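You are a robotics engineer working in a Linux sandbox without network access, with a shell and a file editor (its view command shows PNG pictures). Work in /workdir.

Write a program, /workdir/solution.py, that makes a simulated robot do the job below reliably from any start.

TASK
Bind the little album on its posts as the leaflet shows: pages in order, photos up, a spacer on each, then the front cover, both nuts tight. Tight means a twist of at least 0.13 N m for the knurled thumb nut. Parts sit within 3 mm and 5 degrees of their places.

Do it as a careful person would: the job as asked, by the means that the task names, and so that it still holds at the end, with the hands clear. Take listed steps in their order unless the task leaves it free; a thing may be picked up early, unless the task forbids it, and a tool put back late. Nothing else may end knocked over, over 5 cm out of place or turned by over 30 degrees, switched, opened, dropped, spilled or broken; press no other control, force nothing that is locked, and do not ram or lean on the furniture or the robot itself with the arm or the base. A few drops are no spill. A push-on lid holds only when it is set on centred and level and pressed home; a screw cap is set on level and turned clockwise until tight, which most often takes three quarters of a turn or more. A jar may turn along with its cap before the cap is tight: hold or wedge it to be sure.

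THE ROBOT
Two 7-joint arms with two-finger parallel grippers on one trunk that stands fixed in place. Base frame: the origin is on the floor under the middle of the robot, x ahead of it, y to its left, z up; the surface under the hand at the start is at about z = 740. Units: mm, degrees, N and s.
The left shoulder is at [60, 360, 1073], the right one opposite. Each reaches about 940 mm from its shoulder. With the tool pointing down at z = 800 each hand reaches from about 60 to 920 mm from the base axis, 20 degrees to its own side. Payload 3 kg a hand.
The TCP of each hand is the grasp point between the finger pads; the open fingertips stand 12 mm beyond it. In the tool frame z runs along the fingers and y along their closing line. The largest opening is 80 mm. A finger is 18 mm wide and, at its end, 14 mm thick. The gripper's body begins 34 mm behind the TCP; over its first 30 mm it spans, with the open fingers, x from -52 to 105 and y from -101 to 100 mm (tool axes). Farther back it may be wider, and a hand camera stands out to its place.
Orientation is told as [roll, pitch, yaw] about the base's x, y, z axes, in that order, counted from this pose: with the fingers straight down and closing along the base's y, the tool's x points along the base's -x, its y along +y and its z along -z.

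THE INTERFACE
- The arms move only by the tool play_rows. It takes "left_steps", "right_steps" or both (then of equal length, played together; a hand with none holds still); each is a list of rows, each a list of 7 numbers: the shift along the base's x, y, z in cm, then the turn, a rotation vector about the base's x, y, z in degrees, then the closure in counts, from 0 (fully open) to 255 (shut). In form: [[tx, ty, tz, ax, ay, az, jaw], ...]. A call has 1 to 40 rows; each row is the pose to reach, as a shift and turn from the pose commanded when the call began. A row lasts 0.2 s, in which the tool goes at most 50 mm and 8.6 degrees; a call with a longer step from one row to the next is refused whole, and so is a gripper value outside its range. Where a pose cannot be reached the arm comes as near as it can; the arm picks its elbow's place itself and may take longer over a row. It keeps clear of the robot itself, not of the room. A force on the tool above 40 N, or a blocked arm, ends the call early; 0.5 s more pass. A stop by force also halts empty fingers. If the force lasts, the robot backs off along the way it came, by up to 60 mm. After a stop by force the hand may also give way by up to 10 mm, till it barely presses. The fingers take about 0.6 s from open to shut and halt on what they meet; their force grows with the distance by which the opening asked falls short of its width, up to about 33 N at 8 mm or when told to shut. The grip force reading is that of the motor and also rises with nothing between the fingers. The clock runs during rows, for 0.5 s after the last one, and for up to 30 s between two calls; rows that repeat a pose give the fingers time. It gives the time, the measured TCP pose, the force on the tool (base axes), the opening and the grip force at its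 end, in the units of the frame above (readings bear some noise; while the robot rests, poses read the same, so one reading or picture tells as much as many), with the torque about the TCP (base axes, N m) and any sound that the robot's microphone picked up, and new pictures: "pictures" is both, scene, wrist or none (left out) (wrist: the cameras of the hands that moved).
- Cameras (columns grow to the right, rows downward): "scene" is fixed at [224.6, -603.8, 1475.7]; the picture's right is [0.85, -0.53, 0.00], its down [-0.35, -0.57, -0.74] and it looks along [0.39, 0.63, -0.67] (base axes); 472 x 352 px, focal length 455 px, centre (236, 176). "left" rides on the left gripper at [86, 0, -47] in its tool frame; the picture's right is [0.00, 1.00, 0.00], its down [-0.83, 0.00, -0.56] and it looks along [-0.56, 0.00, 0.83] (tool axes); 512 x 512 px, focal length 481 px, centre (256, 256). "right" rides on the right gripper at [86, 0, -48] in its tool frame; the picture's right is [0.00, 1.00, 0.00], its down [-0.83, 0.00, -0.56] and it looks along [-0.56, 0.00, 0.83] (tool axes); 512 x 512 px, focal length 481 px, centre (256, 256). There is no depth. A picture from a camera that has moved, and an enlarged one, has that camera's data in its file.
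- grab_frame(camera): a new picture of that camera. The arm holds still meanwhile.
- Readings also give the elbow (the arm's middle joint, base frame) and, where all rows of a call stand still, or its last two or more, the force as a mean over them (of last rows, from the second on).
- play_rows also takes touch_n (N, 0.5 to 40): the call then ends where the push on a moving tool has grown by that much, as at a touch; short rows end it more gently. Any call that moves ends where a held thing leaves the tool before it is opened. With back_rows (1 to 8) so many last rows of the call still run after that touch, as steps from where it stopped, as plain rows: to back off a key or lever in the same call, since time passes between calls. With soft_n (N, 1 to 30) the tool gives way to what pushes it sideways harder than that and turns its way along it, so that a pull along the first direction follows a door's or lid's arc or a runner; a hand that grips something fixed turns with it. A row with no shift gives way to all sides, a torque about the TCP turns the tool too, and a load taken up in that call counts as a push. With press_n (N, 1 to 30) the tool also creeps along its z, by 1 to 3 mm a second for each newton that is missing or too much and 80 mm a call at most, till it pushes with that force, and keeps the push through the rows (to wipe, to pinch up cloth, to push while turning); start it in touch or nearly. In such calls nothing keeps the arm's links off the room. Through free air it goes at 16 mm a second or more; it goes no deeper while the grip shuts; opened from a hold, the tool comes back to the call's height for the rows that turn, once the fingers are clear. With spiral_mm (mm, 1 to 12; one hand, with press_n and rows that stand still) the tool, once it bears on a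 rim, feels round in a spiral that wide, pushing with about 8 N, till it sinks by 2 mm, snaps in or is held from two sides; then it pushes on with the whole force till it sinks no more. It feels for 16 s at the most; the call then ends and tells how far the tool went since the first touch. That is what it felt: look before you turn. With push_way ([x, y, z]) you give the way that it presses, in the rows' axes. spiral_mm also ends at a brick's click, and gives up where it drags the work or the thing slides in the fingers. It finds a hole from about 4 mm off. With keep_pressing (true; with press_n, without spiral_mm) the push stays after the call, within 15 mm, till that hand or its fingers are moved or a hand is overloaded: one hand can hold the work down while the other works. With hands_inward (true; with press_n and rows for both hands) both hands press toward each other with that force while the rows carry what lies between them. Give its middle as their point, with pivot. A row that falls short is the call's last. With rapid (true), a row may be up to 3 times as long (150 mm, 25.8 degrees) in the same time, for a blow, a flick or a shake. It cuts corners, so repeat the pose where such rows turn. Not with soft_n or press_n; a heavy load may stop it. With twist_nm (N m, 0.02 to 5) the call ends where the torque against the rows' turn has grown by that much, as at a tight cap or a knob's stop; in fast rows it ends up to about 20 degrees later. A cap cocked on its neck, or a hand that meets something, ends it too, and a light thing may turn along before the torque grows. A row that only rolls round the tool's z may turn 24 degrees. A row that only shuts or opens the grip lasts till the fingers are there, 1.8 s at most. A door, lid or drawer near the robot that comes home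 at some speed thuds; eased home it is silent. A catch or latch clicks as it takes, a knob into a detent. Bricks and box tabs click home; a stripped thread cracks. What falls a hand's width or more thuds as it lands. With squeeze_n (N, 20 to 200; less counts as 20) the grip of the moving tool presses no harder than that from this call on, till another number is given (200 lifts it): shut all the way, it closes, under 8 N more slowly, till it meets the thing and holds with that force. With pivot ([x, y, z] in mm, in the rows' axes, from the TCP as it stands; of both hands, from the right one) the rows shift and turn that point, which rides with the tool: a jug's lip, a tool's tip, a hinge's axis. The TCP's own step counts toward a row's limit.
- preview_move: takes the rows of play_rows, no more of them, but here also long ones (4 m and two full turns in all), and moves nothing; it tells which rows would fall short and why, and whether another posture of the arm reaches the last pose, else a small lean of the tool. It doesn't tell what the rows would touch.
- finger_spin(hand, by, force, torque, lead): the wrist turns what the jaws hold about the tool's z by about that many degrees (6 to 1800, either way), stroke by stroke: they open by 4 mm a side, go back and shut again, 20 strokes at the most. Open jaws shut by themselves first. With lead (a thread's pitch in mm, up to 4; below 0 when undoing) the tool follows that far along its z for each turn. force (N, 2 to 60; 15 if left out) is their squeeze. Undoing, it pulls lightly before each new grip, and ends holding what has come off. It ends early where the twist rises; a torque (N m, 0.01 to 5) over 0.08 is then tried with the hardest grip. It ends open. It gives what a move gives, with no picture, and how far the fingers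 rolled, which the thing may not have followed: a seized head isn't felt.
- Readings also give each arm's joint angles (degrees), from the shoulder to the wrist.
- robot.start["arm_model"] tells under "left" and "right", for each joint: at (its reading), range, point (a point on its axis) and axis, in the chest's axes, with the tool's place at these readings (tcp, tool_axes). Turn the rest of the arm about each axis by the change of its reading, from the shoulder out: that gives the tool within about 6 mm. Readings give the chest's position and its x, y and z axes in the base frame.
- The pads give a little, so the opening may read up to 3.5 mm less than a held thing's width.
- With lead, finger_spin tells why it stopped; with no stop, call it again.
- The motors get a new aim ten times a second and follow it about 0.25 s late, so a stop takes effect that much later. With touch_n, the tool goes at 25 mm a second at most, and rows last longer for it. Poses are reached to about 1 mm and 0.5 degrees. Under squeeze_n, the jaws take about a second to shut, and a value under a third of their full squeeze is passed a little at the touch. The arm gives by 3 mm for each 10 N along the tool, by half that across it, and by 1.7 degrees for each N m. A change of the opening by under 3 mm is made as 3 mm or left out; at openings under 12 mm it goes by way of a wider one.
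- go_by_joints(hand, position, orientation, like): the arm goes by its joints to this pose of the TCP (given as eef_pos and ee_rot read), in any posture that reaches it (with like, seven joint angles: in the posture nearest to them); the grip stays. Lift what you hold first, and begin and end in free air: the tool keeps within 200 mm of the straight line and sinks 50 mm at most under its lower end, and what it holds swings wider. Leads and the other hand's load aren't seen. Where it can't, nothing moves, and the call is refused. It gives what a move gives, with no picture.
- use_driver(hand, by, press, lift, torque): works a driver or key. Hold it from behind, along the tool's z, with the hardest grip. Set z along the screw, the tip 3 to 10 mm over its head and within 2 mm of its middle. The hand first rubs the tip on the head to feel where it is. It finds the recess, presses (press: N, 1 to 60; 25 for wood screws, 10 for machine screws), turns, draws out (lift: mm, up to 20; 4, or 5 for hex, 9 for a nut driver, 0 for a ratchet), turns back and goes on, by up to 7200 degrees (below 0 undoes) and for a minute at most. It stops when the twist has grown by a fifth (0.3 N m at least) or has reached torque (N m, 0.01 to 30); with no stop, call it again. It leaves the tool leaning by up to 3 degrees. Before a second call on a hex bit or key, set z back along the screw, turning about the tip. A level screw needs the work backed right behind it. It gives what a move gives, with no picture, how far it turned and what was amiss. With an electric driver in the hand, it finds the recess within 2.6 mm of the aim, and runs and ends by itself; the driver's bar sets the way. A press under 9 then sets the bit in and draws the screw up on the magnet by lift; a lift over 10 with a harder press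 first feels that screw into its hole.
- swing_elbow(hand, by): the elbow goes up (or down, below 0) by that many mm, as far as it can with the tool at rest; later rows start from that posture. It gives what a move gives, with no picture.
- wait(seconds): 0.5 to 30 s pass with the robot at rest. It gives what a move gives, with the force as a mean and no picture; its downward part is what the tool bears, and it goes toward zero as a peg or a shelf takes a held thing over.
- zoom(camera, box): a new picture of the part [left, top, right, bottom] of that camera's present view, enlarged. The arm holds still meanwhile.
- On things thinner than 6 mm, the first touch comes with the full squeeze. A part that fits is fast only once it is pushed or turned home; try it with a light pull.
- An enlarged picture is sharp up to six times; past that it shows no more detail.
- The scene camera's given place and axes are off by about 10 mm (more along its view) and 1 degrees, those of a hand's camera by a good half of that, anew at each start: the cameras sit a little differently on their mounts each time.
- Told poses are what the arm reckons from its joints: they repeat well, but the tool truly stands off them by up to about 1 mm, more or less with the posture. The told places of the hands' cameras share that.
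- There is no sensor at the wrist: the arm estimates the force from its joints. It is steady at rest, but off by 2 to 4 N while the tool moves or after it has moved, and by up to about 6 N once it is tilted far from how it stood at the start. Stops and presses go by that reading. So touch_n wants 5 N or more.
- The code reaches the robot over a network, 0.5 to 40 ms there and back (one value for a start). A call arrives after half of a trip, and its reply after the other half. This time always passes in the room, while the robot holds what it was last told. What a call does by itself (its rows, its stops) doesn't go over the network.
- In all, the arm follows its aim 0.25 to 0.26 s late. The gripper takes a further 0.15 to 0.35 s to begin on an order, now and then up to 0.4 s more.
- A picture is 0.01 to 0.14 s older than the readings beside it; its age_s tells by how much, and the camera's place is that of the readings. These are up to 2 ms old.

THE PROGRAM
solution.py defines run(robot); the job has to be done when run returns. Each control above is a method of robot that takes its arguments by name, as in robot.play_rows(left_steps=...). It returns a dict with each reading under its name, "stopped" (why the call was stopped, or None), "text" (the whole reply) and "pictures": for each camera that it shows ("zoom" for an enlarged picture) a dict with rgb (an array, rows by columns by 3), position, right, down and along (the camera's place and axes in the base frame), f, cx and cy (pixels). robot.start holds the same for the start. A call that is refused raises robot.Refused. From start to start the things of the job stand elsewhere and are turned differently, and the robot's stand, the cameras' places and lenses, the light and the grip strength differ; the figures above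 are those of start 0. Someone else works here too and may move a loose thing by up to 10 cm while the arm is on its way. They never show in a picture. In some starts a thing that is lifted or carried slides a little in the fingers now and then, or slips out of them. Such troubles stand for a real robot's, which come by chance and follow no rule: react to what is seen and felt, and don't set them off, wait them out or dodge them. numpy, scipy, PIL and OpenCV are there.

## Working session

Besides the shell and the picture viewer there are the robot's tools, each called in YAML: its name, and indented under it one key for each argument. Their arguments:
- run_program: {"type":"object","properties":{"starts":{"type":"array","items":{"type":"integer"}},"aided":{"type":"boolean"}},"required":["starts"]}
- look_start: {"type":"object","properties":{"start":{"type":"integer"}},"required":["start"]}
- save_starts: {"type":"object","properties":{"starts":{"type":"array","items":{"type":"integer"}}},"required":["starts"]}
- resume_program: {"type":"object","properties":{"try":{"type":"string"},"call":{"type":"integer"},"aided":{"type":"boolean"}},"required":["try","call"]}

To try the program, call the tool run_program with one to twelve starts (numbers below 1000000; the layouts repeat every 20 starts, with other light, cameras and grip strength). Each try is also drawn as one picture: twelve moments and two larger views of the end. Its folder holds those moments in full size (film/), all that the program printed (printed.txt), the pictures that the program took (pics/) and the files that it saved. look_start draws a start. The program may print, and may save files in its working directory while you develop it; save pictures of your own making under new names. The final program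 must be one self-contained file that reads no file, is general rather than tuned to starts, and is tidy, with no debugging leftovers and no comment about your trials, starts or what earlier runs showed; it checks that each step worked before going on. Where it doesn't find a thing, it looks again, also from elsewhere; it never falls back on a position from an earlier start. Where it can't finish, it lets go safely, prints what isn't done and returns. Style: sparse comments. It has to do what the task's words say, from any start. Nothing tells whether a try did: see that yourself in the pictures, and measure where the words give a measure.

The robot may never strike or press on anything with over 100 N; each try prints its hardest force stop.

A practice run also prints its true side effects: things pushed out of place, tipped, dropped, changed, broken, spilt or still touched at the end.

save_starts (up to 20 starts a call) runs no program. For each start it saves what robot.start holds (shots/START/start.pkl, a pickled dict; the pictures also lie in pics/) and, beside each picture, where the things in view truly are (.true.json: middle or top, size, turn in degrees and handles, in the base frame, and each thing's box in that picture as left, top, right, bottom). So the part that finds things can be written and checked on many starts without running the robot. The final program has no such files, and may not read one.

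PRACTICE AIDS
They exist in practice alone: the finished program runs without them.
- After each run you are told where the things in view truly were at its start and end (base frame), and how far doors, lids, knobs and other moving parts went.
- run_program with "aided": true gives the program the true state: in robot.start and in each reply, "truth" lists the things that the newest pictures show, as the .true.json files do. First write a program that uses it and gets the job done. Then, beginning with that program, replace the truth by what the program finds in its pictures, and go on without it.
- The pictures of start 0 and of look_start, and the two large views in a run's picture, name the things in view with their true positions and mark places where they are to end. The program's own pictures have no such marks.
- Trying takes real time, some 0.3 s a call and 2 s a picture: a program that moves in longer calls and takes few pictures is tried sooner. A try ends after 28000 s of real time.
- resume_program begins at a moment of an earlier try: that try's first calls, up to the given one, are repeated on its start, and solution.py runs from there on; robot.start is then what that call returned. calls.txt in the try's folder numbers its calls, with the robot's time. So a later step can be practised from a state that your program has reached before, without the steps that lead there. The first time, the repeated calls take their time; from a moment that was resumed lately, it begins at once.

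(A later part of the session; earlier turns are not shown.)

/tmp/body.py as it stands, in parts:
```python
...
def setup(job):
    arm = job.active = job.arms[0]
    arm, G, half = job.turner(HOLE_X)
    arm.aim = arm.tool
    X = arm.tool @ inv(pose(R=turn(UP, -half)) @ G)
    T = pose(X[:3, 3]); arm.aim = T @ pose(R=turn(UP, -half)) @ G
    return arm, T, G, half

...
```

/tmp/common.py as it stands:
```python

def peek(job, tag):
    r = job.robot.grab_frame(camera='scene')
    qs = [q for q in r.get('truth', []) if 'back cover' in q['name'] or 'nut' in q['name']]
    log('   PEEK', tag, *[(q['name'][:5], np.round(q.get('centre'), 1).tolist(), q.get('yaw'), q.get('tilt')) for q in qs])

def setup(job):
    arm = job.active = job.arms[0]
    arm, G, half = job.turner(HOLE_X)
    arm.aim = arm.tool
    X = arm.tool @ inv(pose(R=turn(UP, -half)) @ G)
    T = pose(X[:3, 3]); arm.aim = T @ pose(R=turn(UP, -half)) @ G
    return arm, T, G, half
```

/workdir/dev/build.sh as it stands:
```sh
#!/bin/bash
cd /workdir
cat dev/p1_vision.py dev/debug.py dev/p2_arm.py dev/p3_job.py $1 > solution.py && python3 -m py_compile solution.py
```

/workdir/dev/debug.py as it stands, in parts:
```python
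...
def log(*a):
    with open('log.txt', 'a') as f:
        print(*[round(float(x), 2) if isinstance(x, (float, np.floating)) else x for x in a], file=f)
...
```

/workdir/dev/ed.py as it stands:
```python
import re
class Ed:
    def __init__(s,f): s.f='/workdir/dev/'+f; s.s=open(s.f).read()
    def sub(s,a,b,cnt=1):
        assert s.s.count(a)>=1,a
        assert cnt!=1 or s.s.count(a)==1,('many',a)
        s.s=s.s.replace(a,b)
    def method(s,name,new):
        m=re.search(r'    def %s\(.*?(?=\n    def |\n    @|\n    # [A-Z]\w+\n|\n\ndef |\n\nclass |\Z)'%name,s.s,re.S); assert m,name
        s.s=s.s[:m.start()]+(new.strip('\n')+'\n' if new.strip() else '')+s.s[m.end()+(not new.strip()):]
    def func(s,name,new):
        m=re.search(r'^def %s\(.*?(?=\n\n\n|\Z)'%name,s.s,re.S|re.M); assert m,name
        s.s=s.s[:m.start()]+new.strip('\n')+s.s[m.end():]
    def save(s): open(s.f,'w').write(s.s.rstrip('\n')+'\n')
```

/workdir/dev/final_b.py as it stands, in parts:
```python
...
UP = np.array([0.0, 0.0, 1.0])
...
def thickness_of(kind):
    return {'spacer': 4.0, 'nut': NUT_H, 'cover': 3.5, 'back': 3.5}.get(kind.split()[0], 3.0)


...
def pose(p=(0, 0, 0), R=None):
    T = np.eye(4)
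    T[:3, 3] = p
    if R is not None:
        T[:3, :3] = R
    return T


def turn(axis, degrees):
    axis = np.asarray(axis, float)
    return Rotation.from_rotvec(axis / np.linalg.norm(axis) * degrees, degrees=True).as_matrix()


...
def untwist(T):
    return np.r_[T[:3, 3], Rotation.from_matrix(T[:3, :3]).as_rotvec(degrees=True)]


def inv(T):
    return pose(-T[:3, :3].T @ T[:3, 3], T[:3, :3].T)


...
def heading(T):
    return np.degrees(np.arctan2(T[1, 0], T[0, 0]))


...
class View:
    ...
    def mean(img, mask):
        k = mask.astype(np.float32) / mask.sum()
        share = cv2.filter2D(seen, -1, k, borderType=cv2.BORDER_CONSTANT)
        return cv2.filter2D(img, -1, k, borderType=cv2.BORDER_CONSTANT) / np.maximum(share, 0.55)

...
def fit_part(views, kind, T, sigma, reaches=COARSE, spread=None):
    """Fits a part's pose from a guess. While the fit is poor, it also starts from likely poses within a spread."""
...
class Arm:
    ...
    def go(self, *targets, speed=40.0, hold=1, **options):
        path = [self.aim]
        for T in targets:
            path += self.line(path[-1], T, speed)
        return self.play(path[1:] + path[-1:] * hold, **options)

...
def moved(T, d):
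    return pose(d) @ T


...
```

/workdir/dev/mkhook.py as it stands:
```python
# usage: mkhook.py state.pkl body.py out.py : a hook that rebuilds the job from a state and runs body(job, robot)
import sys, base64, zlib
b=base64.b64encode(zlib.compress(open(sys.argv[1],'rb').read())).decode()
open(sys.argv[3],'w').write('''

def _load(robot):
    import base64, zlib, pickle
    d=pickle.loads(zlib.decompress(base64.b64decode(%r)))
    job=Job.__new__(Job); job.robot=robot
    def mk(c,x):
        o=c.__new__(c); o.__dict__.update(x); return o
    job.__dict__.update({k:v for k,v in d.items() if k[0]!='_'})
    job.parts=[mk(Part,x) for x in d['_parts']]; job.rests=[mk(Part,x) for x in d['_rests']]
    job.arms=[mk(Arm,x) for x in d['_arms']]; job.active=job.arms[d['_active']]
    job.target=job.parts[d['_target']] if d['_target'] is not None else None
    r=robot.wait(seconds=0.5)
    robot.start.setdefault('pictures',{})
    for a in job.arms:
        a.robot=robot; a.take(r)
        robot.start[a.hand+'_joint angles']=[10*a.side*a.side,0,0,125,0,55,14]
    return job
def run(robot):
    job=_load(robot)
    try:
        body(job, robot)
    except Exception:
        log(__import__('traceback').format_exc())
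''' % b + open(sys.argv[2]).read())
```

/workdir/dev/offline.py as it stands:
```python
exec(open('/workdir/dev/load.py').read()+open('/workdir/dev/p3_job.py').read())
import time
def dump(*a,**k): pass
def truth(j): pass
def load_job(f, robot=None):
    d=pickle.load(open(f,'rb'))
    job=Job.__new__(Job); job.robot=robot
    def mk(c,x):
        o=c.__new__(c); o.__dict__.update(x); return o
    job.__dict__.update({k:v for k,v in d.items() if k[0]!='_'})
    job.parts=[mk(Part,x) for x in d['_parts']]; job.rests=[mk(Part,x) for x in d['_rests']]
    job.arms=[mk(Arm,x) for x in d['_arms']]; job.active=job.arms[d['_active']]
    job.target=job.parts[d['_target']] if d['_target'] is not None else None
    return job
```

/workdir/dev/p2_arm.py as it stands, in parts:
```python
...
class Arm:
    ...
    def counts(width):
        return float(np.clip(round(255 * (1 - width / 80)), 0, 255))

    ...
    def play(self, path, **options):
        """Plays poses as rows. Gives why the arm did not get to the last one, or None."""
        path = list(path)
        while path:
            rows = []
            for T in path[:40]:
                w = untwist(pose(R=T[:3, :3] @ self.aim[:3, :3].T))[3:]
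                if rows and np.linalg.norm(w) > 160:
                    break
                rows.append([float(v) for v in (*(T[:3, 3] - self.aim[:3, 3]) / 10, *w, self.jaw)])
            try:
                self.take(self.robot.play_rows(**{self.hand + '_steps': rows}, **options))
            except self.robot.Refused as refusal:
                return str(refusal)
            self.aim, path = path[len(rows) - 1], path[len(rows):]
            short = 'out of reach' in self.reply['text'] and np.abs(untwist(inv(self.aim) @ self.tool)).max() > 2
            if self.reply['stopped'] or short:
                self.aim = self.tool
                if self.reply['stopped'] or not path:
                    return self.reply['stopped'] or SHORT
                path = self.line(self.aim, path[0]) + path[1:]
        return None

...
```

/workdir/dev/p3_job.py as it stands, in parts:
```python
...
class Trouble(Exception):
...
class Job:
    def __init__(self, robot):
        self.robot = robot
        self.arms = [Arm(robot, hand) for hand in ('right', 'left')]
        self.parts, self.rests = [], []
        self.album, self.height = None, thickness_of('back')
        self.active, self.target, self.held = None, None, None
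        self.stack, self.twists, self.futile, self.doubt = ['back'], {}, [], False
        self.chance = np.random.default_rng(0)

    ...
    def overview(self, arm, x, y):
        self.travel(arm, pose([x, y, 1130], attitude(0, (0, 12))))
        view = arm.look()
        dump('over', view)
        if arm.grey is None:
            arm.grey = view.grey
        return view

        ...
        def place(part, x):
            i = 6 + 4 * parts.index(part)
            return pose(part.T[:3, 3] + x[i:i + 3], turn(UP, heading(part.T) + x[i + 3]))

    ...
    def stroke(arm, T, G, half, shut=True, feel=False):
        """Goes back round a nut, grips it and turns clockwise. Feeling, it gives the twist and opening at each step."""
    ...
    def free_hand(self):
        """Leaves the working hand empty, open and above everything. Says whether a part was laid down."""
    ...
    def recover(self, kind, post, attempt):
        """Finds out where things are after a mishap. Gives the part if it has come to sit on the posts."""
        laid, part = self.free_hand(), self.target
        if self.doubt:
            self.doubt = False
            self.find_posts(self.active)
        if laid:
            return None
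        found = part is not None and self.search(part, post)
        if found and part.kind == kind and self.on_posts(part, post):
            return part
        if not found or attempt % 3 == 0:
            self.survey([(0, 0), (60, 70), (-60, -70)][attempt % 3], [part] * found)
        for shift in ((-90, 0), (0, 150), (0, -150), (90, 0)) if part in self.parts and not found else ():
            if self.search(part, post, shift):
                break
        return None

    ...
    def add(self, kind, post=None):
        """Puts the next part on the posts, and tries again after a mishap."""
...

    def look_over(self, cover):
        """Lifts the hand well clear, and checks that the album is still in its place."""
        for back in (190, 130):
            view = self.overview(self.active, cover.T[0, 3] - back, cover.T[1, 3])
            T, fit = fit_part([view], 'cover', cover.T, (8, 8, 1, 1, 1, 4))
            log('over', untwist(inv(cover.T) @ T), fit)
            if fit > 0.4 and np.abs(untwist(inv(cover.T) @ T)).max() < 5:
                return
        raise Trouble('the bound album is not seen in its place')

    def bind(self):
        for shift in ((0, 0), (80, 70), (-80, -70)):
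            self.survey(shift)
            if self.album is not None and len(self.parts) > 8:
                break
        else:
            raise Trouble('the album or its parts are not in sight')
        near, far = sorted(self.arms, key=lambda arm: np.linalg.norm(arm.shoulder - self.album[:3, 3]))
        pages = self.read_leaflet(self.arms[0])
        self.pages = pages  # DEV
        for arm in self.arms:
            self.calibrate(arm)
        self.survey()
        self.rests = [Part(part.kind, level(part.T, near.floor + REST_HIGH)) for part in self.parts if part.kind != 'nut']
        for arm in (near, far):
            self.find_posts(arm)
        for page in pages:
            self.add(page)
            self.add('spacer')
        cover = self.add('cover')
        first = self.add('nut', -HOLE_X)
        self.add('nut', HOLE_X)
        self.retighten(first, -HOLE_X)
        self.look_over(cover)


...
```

```bash
cd /workdir; cat /tmp/common.py > /tmp/body.py; cat >> /tmp/body.py <<'E'

def body(job, robot):
    arm, T, G, half = setup(job)
    arm.go(moved(arm.aim, 40 * UP + [-60, -30, 0]), hold=2)
    def rows(r, **o):
        return robot.play_rows(right_steps=[list(map(float, x)) + [arm.jaw] for x in r], **o)
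    def where():
        ps = []
        for d in (1, -1):
            rows([[d, d, d, 0, 0, 5 * d], [0] * 6, [0] * 6]); r = rows([[0] * 6])
            ps.append(np.r_[r['right_eef_pos'], r['right_ee_rot']])
        return np.mean(ps, 0)
    p = where()
    for name, row, o in (('tiny', [0.004, 0.006, 0.014, 0.04, 0.06, 0.14], {}), ('tiny rapid', [0.004, 0.006, 0.014, 0, 0, 0], dict(rapid=True)),
                         ('with roll', [0.004, 0.006, 0.014, 0, 0, 3], dict(rapid=True))):
        for i in range(40):
            rows([row[:5] + [row[5] * (1 if row[5] < 1 or i % 2 else -1)]], **o)
        q = where(); log(name, np.array(row) * 40 * [10, 10, 10, 1, 1, 1], q - p); p = q
E
python3 dev/mkhook.py runs/024_start2006/state_1970.0.pkl /tmp/body.py /tmp/hook.py; bash dev/build.sh /tmp/hook.py
```

```text
(no output)
```

resume_program:
  try: "036_start66"
  call: 908

```text
start 66: the program ran to its end; ended at 1419 s after 138 calls; force stops 0; side effects: none; picture: runs/039_start66/film.png
truly, at the start (base frame, mm): red album page middle [745.0, -230.0, 767.0], turned -90.0 degrees; spacer strip middle [805.0, 305.0, 766.0], turned 0.0 degrees; yellow album page middle [635.0, 190.0, 767.0], turned -90.0 degrees; spacer strip middle [805.0, 360.0, 766.0], turned 0.0 degrees; green album page middle [855.0, 190.0, 767.0], turned -90.0 degrees; spacer strip middle [805.0, -345.0, 766.0], turned 0.0 degrees; teal album page middle [635.0, -230.0, 767.0], turned -90.0 degrees; spacer strip middle [805.0, -400.0, 766.0], turned 0.0 degrees; pink album page middle [745.0, 190.0, 767.0], turned -90.0 degrees; spacer strip middle [615.0, -20.0, 766.0], turned -90.0 degrees; front cover middle [855.0, -230.0, 766.0], turned -90.0 degrees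; knurled thumb nut middle [680.0, 15.0, 759.0], turned -90.0 degrees; knurled thumb nut middle [680.0, -55.0, 759.0], turned -90.0 degrees; red twine middle [862.0, 462.0, 745.0]; grey project board middle [745.0, -20.0, 755.0], turned -90.0 degrees; back cover middle [785.0, -20.0, 792.0], turned -90.0 degrees
truly, at the end (base frame, mm): red album page middle [783.0, -17.0, 775.0], turned -88.0 degrees; yellow album page middle [783.0, -17.0, 782.0], turned -89.0 degrees; green album page middle [783.0, -17.0, 789.0], turned -89.0 degrees; teal album page middle [783.0, -18.0, 796.0], turned -89.0 degrees; pink album page middle [783.0, -18.0, 803.0], turned -89.0 degrees; front cover middle [783.0, -18.0, 809.0], turned -89.0 degrees; knurled thumb nut middle [805.0, -68.0, 815.0], turned -73.0 degrees; back cover middle [783.0, -18.0, 794.0], turned -89.0 degrees; grey project board middle [745.0, -19.0, 755.0], turned -90.0 degrees; album leaflet middle [1079.0, 27.0, 873.0], turned -80.0 degrees
```

```bash
cd /workdir; d=$(ls -d runs/* | tail -1); cat $d/log.txt | cut -c1-330 | sed 's/  */ /g' | head -90
```

```text
tiny [1.6 2.4 5.6 1.6 2.4 5.6] [-0.3 4.1 4.1 1.1 2.8 5.6]
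tiny rapid [1.6 2.4 5.6 0. 0. 0. ] [ 0.6 4.1 4.05 -0.1 0.2 0.15]
with roll [ 1.6 2.4 5.6 0. 0. 120. ] [-0.05 3.6 4.1 0.3 -0.15 0.05]
```

```bash
cd /workdir; python3 - <<'E'
import sys; sys.path.insert(0,'dev')
from ed import Ed
e=Ed('p2_arm.py')
e.sub("""        path = list(path)
        while path:
            rows = []
""","""        while path:
            # The robot takes shifts in tenths of a millimetre.
            path = [pose(self.aim[:3, 3] + np.round((T - self.aim)[:3, 3], 1), T[:3, :3]) for T in path]
            rows = []
""")
e.save()
E
grep -n "\.play(" dev/p2_arm.py dev/p3_job.py | cut -c1-170
cat /tmp/common.py > /tmp/body.py; cat >> /tmp/body.py <<'E'

def body(job, robot):
    arm, T, G, half = setup(job)
    def st(T, half, sink):
        def arc(start, end, step, z0, z1):
            n = int(abs(end - start) / step) + 2
            return [moved(T, z * UP) @ pose(R=turn(UP, a)) @ G for a, z in zip(np.linspace(start, end, n), np.linspace(z0, z1, n))]
        arm.jaw = arm.counts(28)
        arm.play([arm.aim] + arc(heading(inv(T) @ arm.aim @ inv(G)), half, 16, sink / 2, sink / 2)[1:], rapid=True)
        arm.jaw = arm.counts(0)
        arm.play(arc(half, -half, 16, sink / 2, -sink / 2), rapid=True)
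        r = job.robot.grab_frame(camera='scene')
        q = [q for q in r.get('truth', []) if 'back cover' in q['name'] or 'nut' in q['name']]
        return [(np.round(x['centre']).astype(int).tolist(), x['tilt']) for x in q if 'back' in x['name']], [x['yaw'] for x in q if 'nut' in x['name']], arm.force
    for _ in range(3):
        log(*st(T, half, 0))
    for k in range(2):
        job.stroke(arm, T, G, 30, shut=False, feel=True)
        log('err', (arm.tool - arm.aim)[:3, 3])
    for d in ((0, -1.5), (0, 1.5), (1.5, 0), (-1.5, 0), (1.2, -2.2), (-1.2, 2.2)):
        for sink in (0, 3):
            for _ in range(2):
                log(d, sink, *st(moved(T, [*d, 0]), half, sink))
E
python3 dev/mkhook.py runs/024_start2006/state_1970.0.pkl /tmp/body.py /tmp/hook.py; bash dev/build.sh /tmp/hook.py
```

```text
dev/p2_arm.py:154:        return self.play(path[1:] + path[-1:] * hold, **options)
dev/p2_arm.py:170:        return self.play([self.aim] * rows, **options)
dev/p3_job.py:650:        stop = arm.play(arm.line(arm.aim, path[0], 14) + path[1:] + arm.line(path[-1], T, 14) + [T])
dev/p3_job.py:756:                arm.play([arm.aim] * 3, press_n=8, spiral_mm=4, push_way=[0, 0, -1])
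dev/p3_job.py:814:        stop = arm.play([arm.aim] + arc(heading(inv(T) @ arm.aim @ inv(G)), half, step)[1:], rapid=True)
dev/p3_job.py:819:            stop = stop or arm.play(rows, rapid=True)
```

resume_program:
  try: "036_start66"
  call: 908
  aided: true

```text
start 66: the program ran to its end; ended at 1481 s after 128 calls; force stops 0; side effects: pa nut1 is still touched; picture: runs/040_start66/film.png
truly, at the start (base frame, mm): red album page middle [745.0, -230.0, 767.0], turned -90.0 degrees; spacer strip middle [805.0, 305.0, 766.0], turned 0.0 degrees; yellow album page middle [635.0, 190.0, 767.0], turned -90.0 degrees; spacer strip middle [805.0, 360.0, 766.0], turned 0.0 degrees; green album page middle [855.0, 190.0, 767.0], turned -90.0 degrees; spacer strip middle [805.0, -345.0, 766.0], turned 0.0 degrees; teal album page middle [635.0, -230.0, 767.0], turned -90.0 degrees; spacer strip middle [805.0, -400.0, 766.0], turned 0.0 degrees; pink album page middle [745.0, 190.0, 767.0], turned -90.0 degrees; spacer strip middle [615.0, -20.0, 766.0], turned -90.0 degrees; front cover middle [855.0, -230.0, 766.0], turned -90.0 degrees; knurled thumb nut middle [680.0, 15.0, 759.0], turned -90.0 degrees; knurled thumb nut middle [680.0, -55.0, 759.0], turned -90.0 degrees; red twine middle [862.0, 462.0, 745.0]; grey project board middle [745.0, -20.0, 755.0], turned -90.0 degrees; back cover middle [785.0, -20.0, 792.0], turned -90.0 degrees
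truly, at the end (base frame, mm): red album page middle [785.0, -18.0, 773.0], turned -90.0 degrees; yellow album page middle [784.0, -18.0, 780.0], turned -90.0 degrees; green album page middle [784.0, -18.0, 787.0], turned -90.0 degrees; teal album page middle [784.0, -19.0, 794.0], turned -90.0 degrees; pink album page middle [784.0, -18.0, 801.0], turned -90.0 degrees; front cover middle [784.0, -18.0, 806.0], turned -90.0 degrees; knurled thumb nut middle [805.0, -69.0, 814.0], turned -170.0 degrees; back cover middle [785.0, -19.0, 792.0], turned -90.0 degrees; grey project board middle [745.0, -19.0, 755.0], turned -90.0 degrees; album leaflet middle [1079.0, 27.0, 873.0], turned -80.0 degrees
```

```bash
cd /workdir; d=$(ls -d runs/* | tail -1); grep -v "  stroke" $d/log.txt | cut -c1-330 | sed 's/  */ /g' | head -90
```

```text
[([785, -20, 792], 0)] [-137.0] [0.3 0.8 0.6]
[([785, -20, 792], 0)] [-137.0] [0.6 0.5 0.6]
[([785, -20, 792], 0)] [-137.0] [1.8 1.7 2. ]
err [0.33 0.24 0.2 ]
err [ 0.73 -0.16 -0.4 ]
(0, -1.5) 0 [([786, -20, 793], 1)] [-137.0] [0.7 2.5 0.9]
(0, -1.5) 0 [([785, -20, 792], 0)] [-137.0] [3. 4.6 0.8]
(0, -1.5) 3 [([785, -20, 792], 0)] [-137.0] [0.2 3. 4.4]
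(0, -1.5) 3 [([785, -20, 792], 0)] [-138.0] [2. 3.7 3.7]
(0, 1.5) 0 [([785, -19, 792], 0)] [-138.0] [ 2.3 -1.3 1.3]
(0, 1.5) 0 [([785, -19, 792], 0)] [-138.0] [ 2.7 -1.7 0.6]
(0, 1.5) 3 [([785, -19, 792], 0)] [-138.0] [-0.7 -0.3 4.9]
(0, 1.5) 3 [([785, -19, 792], 0)] [-138.0] [ 2.4 -1.9 5.7]
(1.5, 0) 0 [([785, -20, 792], 0)] [-139.0] [1.3 0.7 0.8]
(1.5, 0) 0 [([785, -20, 792], 0)] [-139.0] [1.7 0.7 2.6]
(1.5, 0) 3 [([785, -19, 792], 0)] [-139.0] [-2.6 0.8 7.5]
(1.5, 0) 3 [([785, -20, 792], 0)] [-139.0] [1.8 1.1 5.2]
(-1.5, 0) 0 [([785, -20, 792], 0)] [-139.0] [1.6 2.1 0.5]
(-1.5, 0) 0 [([785, -20, 792], 0)] [-139.0] [0.4 0.7 1.6]
(-1.5, 0) 3 [([785, -19, 792], 0)] [-140.0] [-0.3 2.2 5.8]
(-1.5, 0) 3 [([785, -19, 792], 0)] [-140.0] [-0.9 -0.3 4.9]
(1.2, -2.2) 0 [([786, -20, 794], 2)] [-140.0] [-0.2 6.1 1. ]
(1.2, -2.2) 0 [([786, -20, 794], 2)] [-140.0] [0. 5.6 0.8]
(1.2, -2.2) 3 [([787, -20, 795], 5)] [-168.0] [-0.6 4.3 6.6]
(1.2, -2.2) 3 [([787, -20, 794], 4)] [-168.0] [-0.2 4.4 3.5]
(-1.2, 2.2) 0 [([785, -19, 792], 0)] [-169.0] [-0.2 -2.6 -1.6]
(-1.2, 2.2) 0 [([784, -19, 792], 0)] [-169.0] [ 3.9 -0.4 0.6]
(-1.2, 2.2) 3 [([785, -19, 792], 0)] [-169.0] [-0.9 -2.4 2.4]
(-1.2, 2.2) 3 [([785, -19, 792], 0)] [-170.0] [-0.7 -2. 2.1]
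```

```bash
cd /workdir; python3 - <<'E'
import sys; sys.path.insert(0,'dev')
from ed import Ed
e=Ed('p3_job.py')
e.sub("""        laid, part = self.free_hand(), self.target
        if self.doubt:
""","""        laid, part = self.free_hand(), self.target
        if post in self.twists:
            self.look_over()
        if self.doubt:
""")
e.method('look_over','''
    def look_over(self):
        """Lifts the hand well clear, and checks that the closed album is still in its place."""
        for back in (190, 130):
            view = self.overview(self.active, self.cover.T[0, 3] - back, self.cover.T[1, 3])
            T, fit = fit_part([view], 'cover', self.cover.T, (8, 8, 1, 1, 1, 4))
            log('over', untwist(inv(self.cover.T) @ T), fit)
            if fit > 0.4 and np.abs(untwist(inv(self.cover.T) @ T)).max() < 5:
                return
        raise Trouble('the album is not seen in its place')
''')
e.sub("        cover = self.add('cover')\n","        self.cover = self.add('cover')\n")
e.sub("        self.look_over(cover)\n","        self.look_over()\n")
e.sub("        self.album, self.height = None, thickness_of('back')\n","        self.album, self.cover, self.height = None, None, thickness_of('back')\n")
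e.save()
E
grep -h "^.*over \[" runs/035*/log.txt | cut -c1-100; sed -n '/def play/,/return None/p' dev/p2_arm.py
```

```text
[5]  loc cover [ 654.51 -278.8   764.25] -90.04 0.37 0.97
[76]  loc cover [ 654.68 -278.71  764.27] -90.03 0.31 0.89
[77]  loc cover [ 654.47 -278.77  764.54] -90.02 0.29 0.88
[133]over [ 1.95  0.27  0.01 -0.7   0.13  0.14] 0.67
[81]  loc cover [ 805.46 -380.95  764.44] -89.77 0.59 0.96
[82]  loc cover [ 805.63 -381.23  764.36] -89.83 0.26 0.89
[102]over [-0.9  -0.04  0.33 -0.19  0.01 -0.24] 0.65
[86]  loc cover [ 754.14 -380.41  764.2 ] -89.66 0.62 0.96
[87]  loc cover [ 754.27 -379.93  763.63] -89.66 0.23 0.92
[107]over [-0.21 -1.25 -0.07  0.47 -0.03 -0.07] 0.65
[78]  loc cover [ 704.8  -230.73  763.9 ] -90.24 0.59 0.97
[79]  loc cover [ 704.92 -230.5   764.05] -90.29 0.34 0.92
[112]over [ 2.16 -1.38 -0.14  0.33 -0.   -0.44] 0.71
[121]  loc cover [ 805.57 -180.12  764.19] -90.03 0.37 0.99
[122]  loc cover [ 805.93 -180.54  764.52] -90.06 0.69 0.92
[144]over [-0.64 -0.03 -0.12 -0.58 -0.14 -0.06] 0.7
[75]  loc cover [ 805.03 -229.25  764.45] -90.0 0.83 0.96
[76]  loc cover [ 804.77 -229.46  764.65] -90.01 0.38 0.88
[96]over [-1.32 -0.04 -0.15  0.36 -0.03 -0.  ] 0.62
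[5]  loc cover [ 654.89 -280.75  765.18] -89.68 0.52 0.89
[77]  loc cover [ 654.85 -281.12  763.98] -89.72 0.52 0.98
[78]  loc cover [ 655.26 -280.8   764.02] -89.74 0.52 0.89
[99]over [-0.52 -0.1  -0.17 -0.08  0.03 -0.05] 0.67
[75]  loc cover [ 754.82 -229.35  765.03] -90.2 0.53 0.96
[76]  loc cover [ 754.7  -229.4   765.16] -90.24 0.73 0.88
[131]over [ 1.23  0.64  0.07 -0.66  0.04 -0.54] 0.71
[5]  loc cover [ 654.55 -279.47  764.04] -90.16 0.22 0.99
[79]  loc cover [ 654.39 -279.41  763.86] -90.13 0.66 0.95
[80]  loc cover [ 654.66 -279.68  764.12] -90.16 0.62 0.92
[100]over [ 1.05 -0.41  0.38  0.85  0.04 -0.54] 0.59
[5]  loc cover [ 655.13 -179.01  763.83] -90.03 0.05 0.95
[79]  loc cover [ 654.9  -179.35  763.56] -90.01 0.44 0.97
[80]  loc cover [ 654.7  -179.5   764.11] -90.03 0.34 0.88
[101]over [ 1.31  1.04 -0.03  0.    0.03  0.04] 0.64
[89]  loc cover [ 854.9  -380.66  764.61] -90.43 0.5 1.0
[90]  loc cover [ 855.12 -381.24  764.68] -90.49 0.6 0.96
[110]over [ 0.36  1.13  0.46  0.25 -0.07 -0.15] 0.63
[81]  loc cover [ 804.92 -380.08  764.22] -90.23 0.37 0.98
[82]  loc cover [ 804.55 -380.37  763.85] -90.27 0.38 0.81
[103]over [ 1.49 -0.01  0.2  -0.27 -0.13 -0.17] 0.71
    def play(self, path, **options):
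        """Plays poses as rows. Gives why the arm did not get to the last one, or None."""
        while path:
            # The robot takes shifts in tenths of a millimetre.
            path = [pose(self.aim[:3, 3] + np.round((T - self.aim)[:3, 3], 1), T[:3, :3]) for T in path]
            rows = []
            for T in path[:40]:
                w = untwist(pose(R=T[:3, :3] @ self.aim[:3, :3].T))[3:]
                if rows and np.linalg.norm(w) > 160:
                    break
                rows.append([float(v) for v in (*(T[:3, 3] - self.aim[:3, 3]) / 10, *w, self.jaw)])
            try:
                self.take(self.robot.play_rows(**{self.hand + '_steps': rows}, **options))
            except self.robot.Refused as refusal:
                return str(refusal)
            self.aim, path = path[len(rows) - 1], path[len(rows):]
            short = 'out of reach' in self.reply['text'] and np.abs(untwist(inv(self.aim) @ self.tool)).max() > 2
            if self.reply['stopped'] or short:
                self.aim = self.tool
                if self.reply['stopped'] or not path:
                    return self.reply['stopped'] or SHORT
                path = self.line(self.aim, path[0]) + path[1:]
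        return None
```

```bash
cd /workdir; bash dev/build.sh; timeout 550 python3 dev/smoke.py 2>&1 | tail -3 | cut -c1-200; python3 dev/final.py; cp solution.py dev/final_c.py; diff dev/final_b.py solution.py
```

```text
  shoved [ 781.95 -172.7   769.74] None
shove spacer right -102.754 1 [ 790.28 -185.17  769.42] [ 781.95 -172.7   769.74] 15.0
  shoved [ 781.95 -172.7   769.74] None
1879 lines; over 125 columns: []
692d691
<         path = list(path)
693a693,694
>             # The robot takes shifts in tenths of a millimetre.
>             path = [pose(self.aim[:3, 3] + np.round((T - self.aim)[:3, 3], 1), T[:3, :3]) for T in path]
854c855
<         self.album, self.height = None, thickness_of('back')
---
>         self.album, self.cover, self.height = None, None, thickness_of('back')
1775a1777,1778
>         if post in self.twists:
>             self.look_over()
1828,1829c1831,1832
<     def look_over(self, cover):
<         """Lifts the hand well clear, and checks that the album is still in its place."""
---
>     def look_over(self):
>         """Lifts the hand well clear, and checks that the closed album is still in its place."""
1831,1833c1834,1836
<             view = self.overview(self.active, cover.T[0, 3] - back, cover.T[1, 3])
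<             T, fit = fit_part([view], 'cover', cover.T, (8, 8, 1, 1, 1, 4))
<             if fit > 0.4 and np.abs(untwist(inv(cover.T) @ T)).max() < 5:
---
>             view = self.overview(self.active, self.cover.T[0, 3] - back, self.cover.T[1, 3])
>             T, fit = fit_part([view], 'cover', self.cover.T, (8, 8, 1, 1, 1, 4))
>             if fit > 0.4 and np.abs(untwist(inv(self.cover.T) @ T)).max() < 5:
1835c1838
<         raise Trouble('the bound album is not seen in its place')
---
>         raise Trouble('the album is not seen in its place')
1855c1858
<         cover = self.add('cover')
---
>         self.cover = self.add('cover')
1859c1862
<         self.look_over(cover)
---
>         self.look_over()
```

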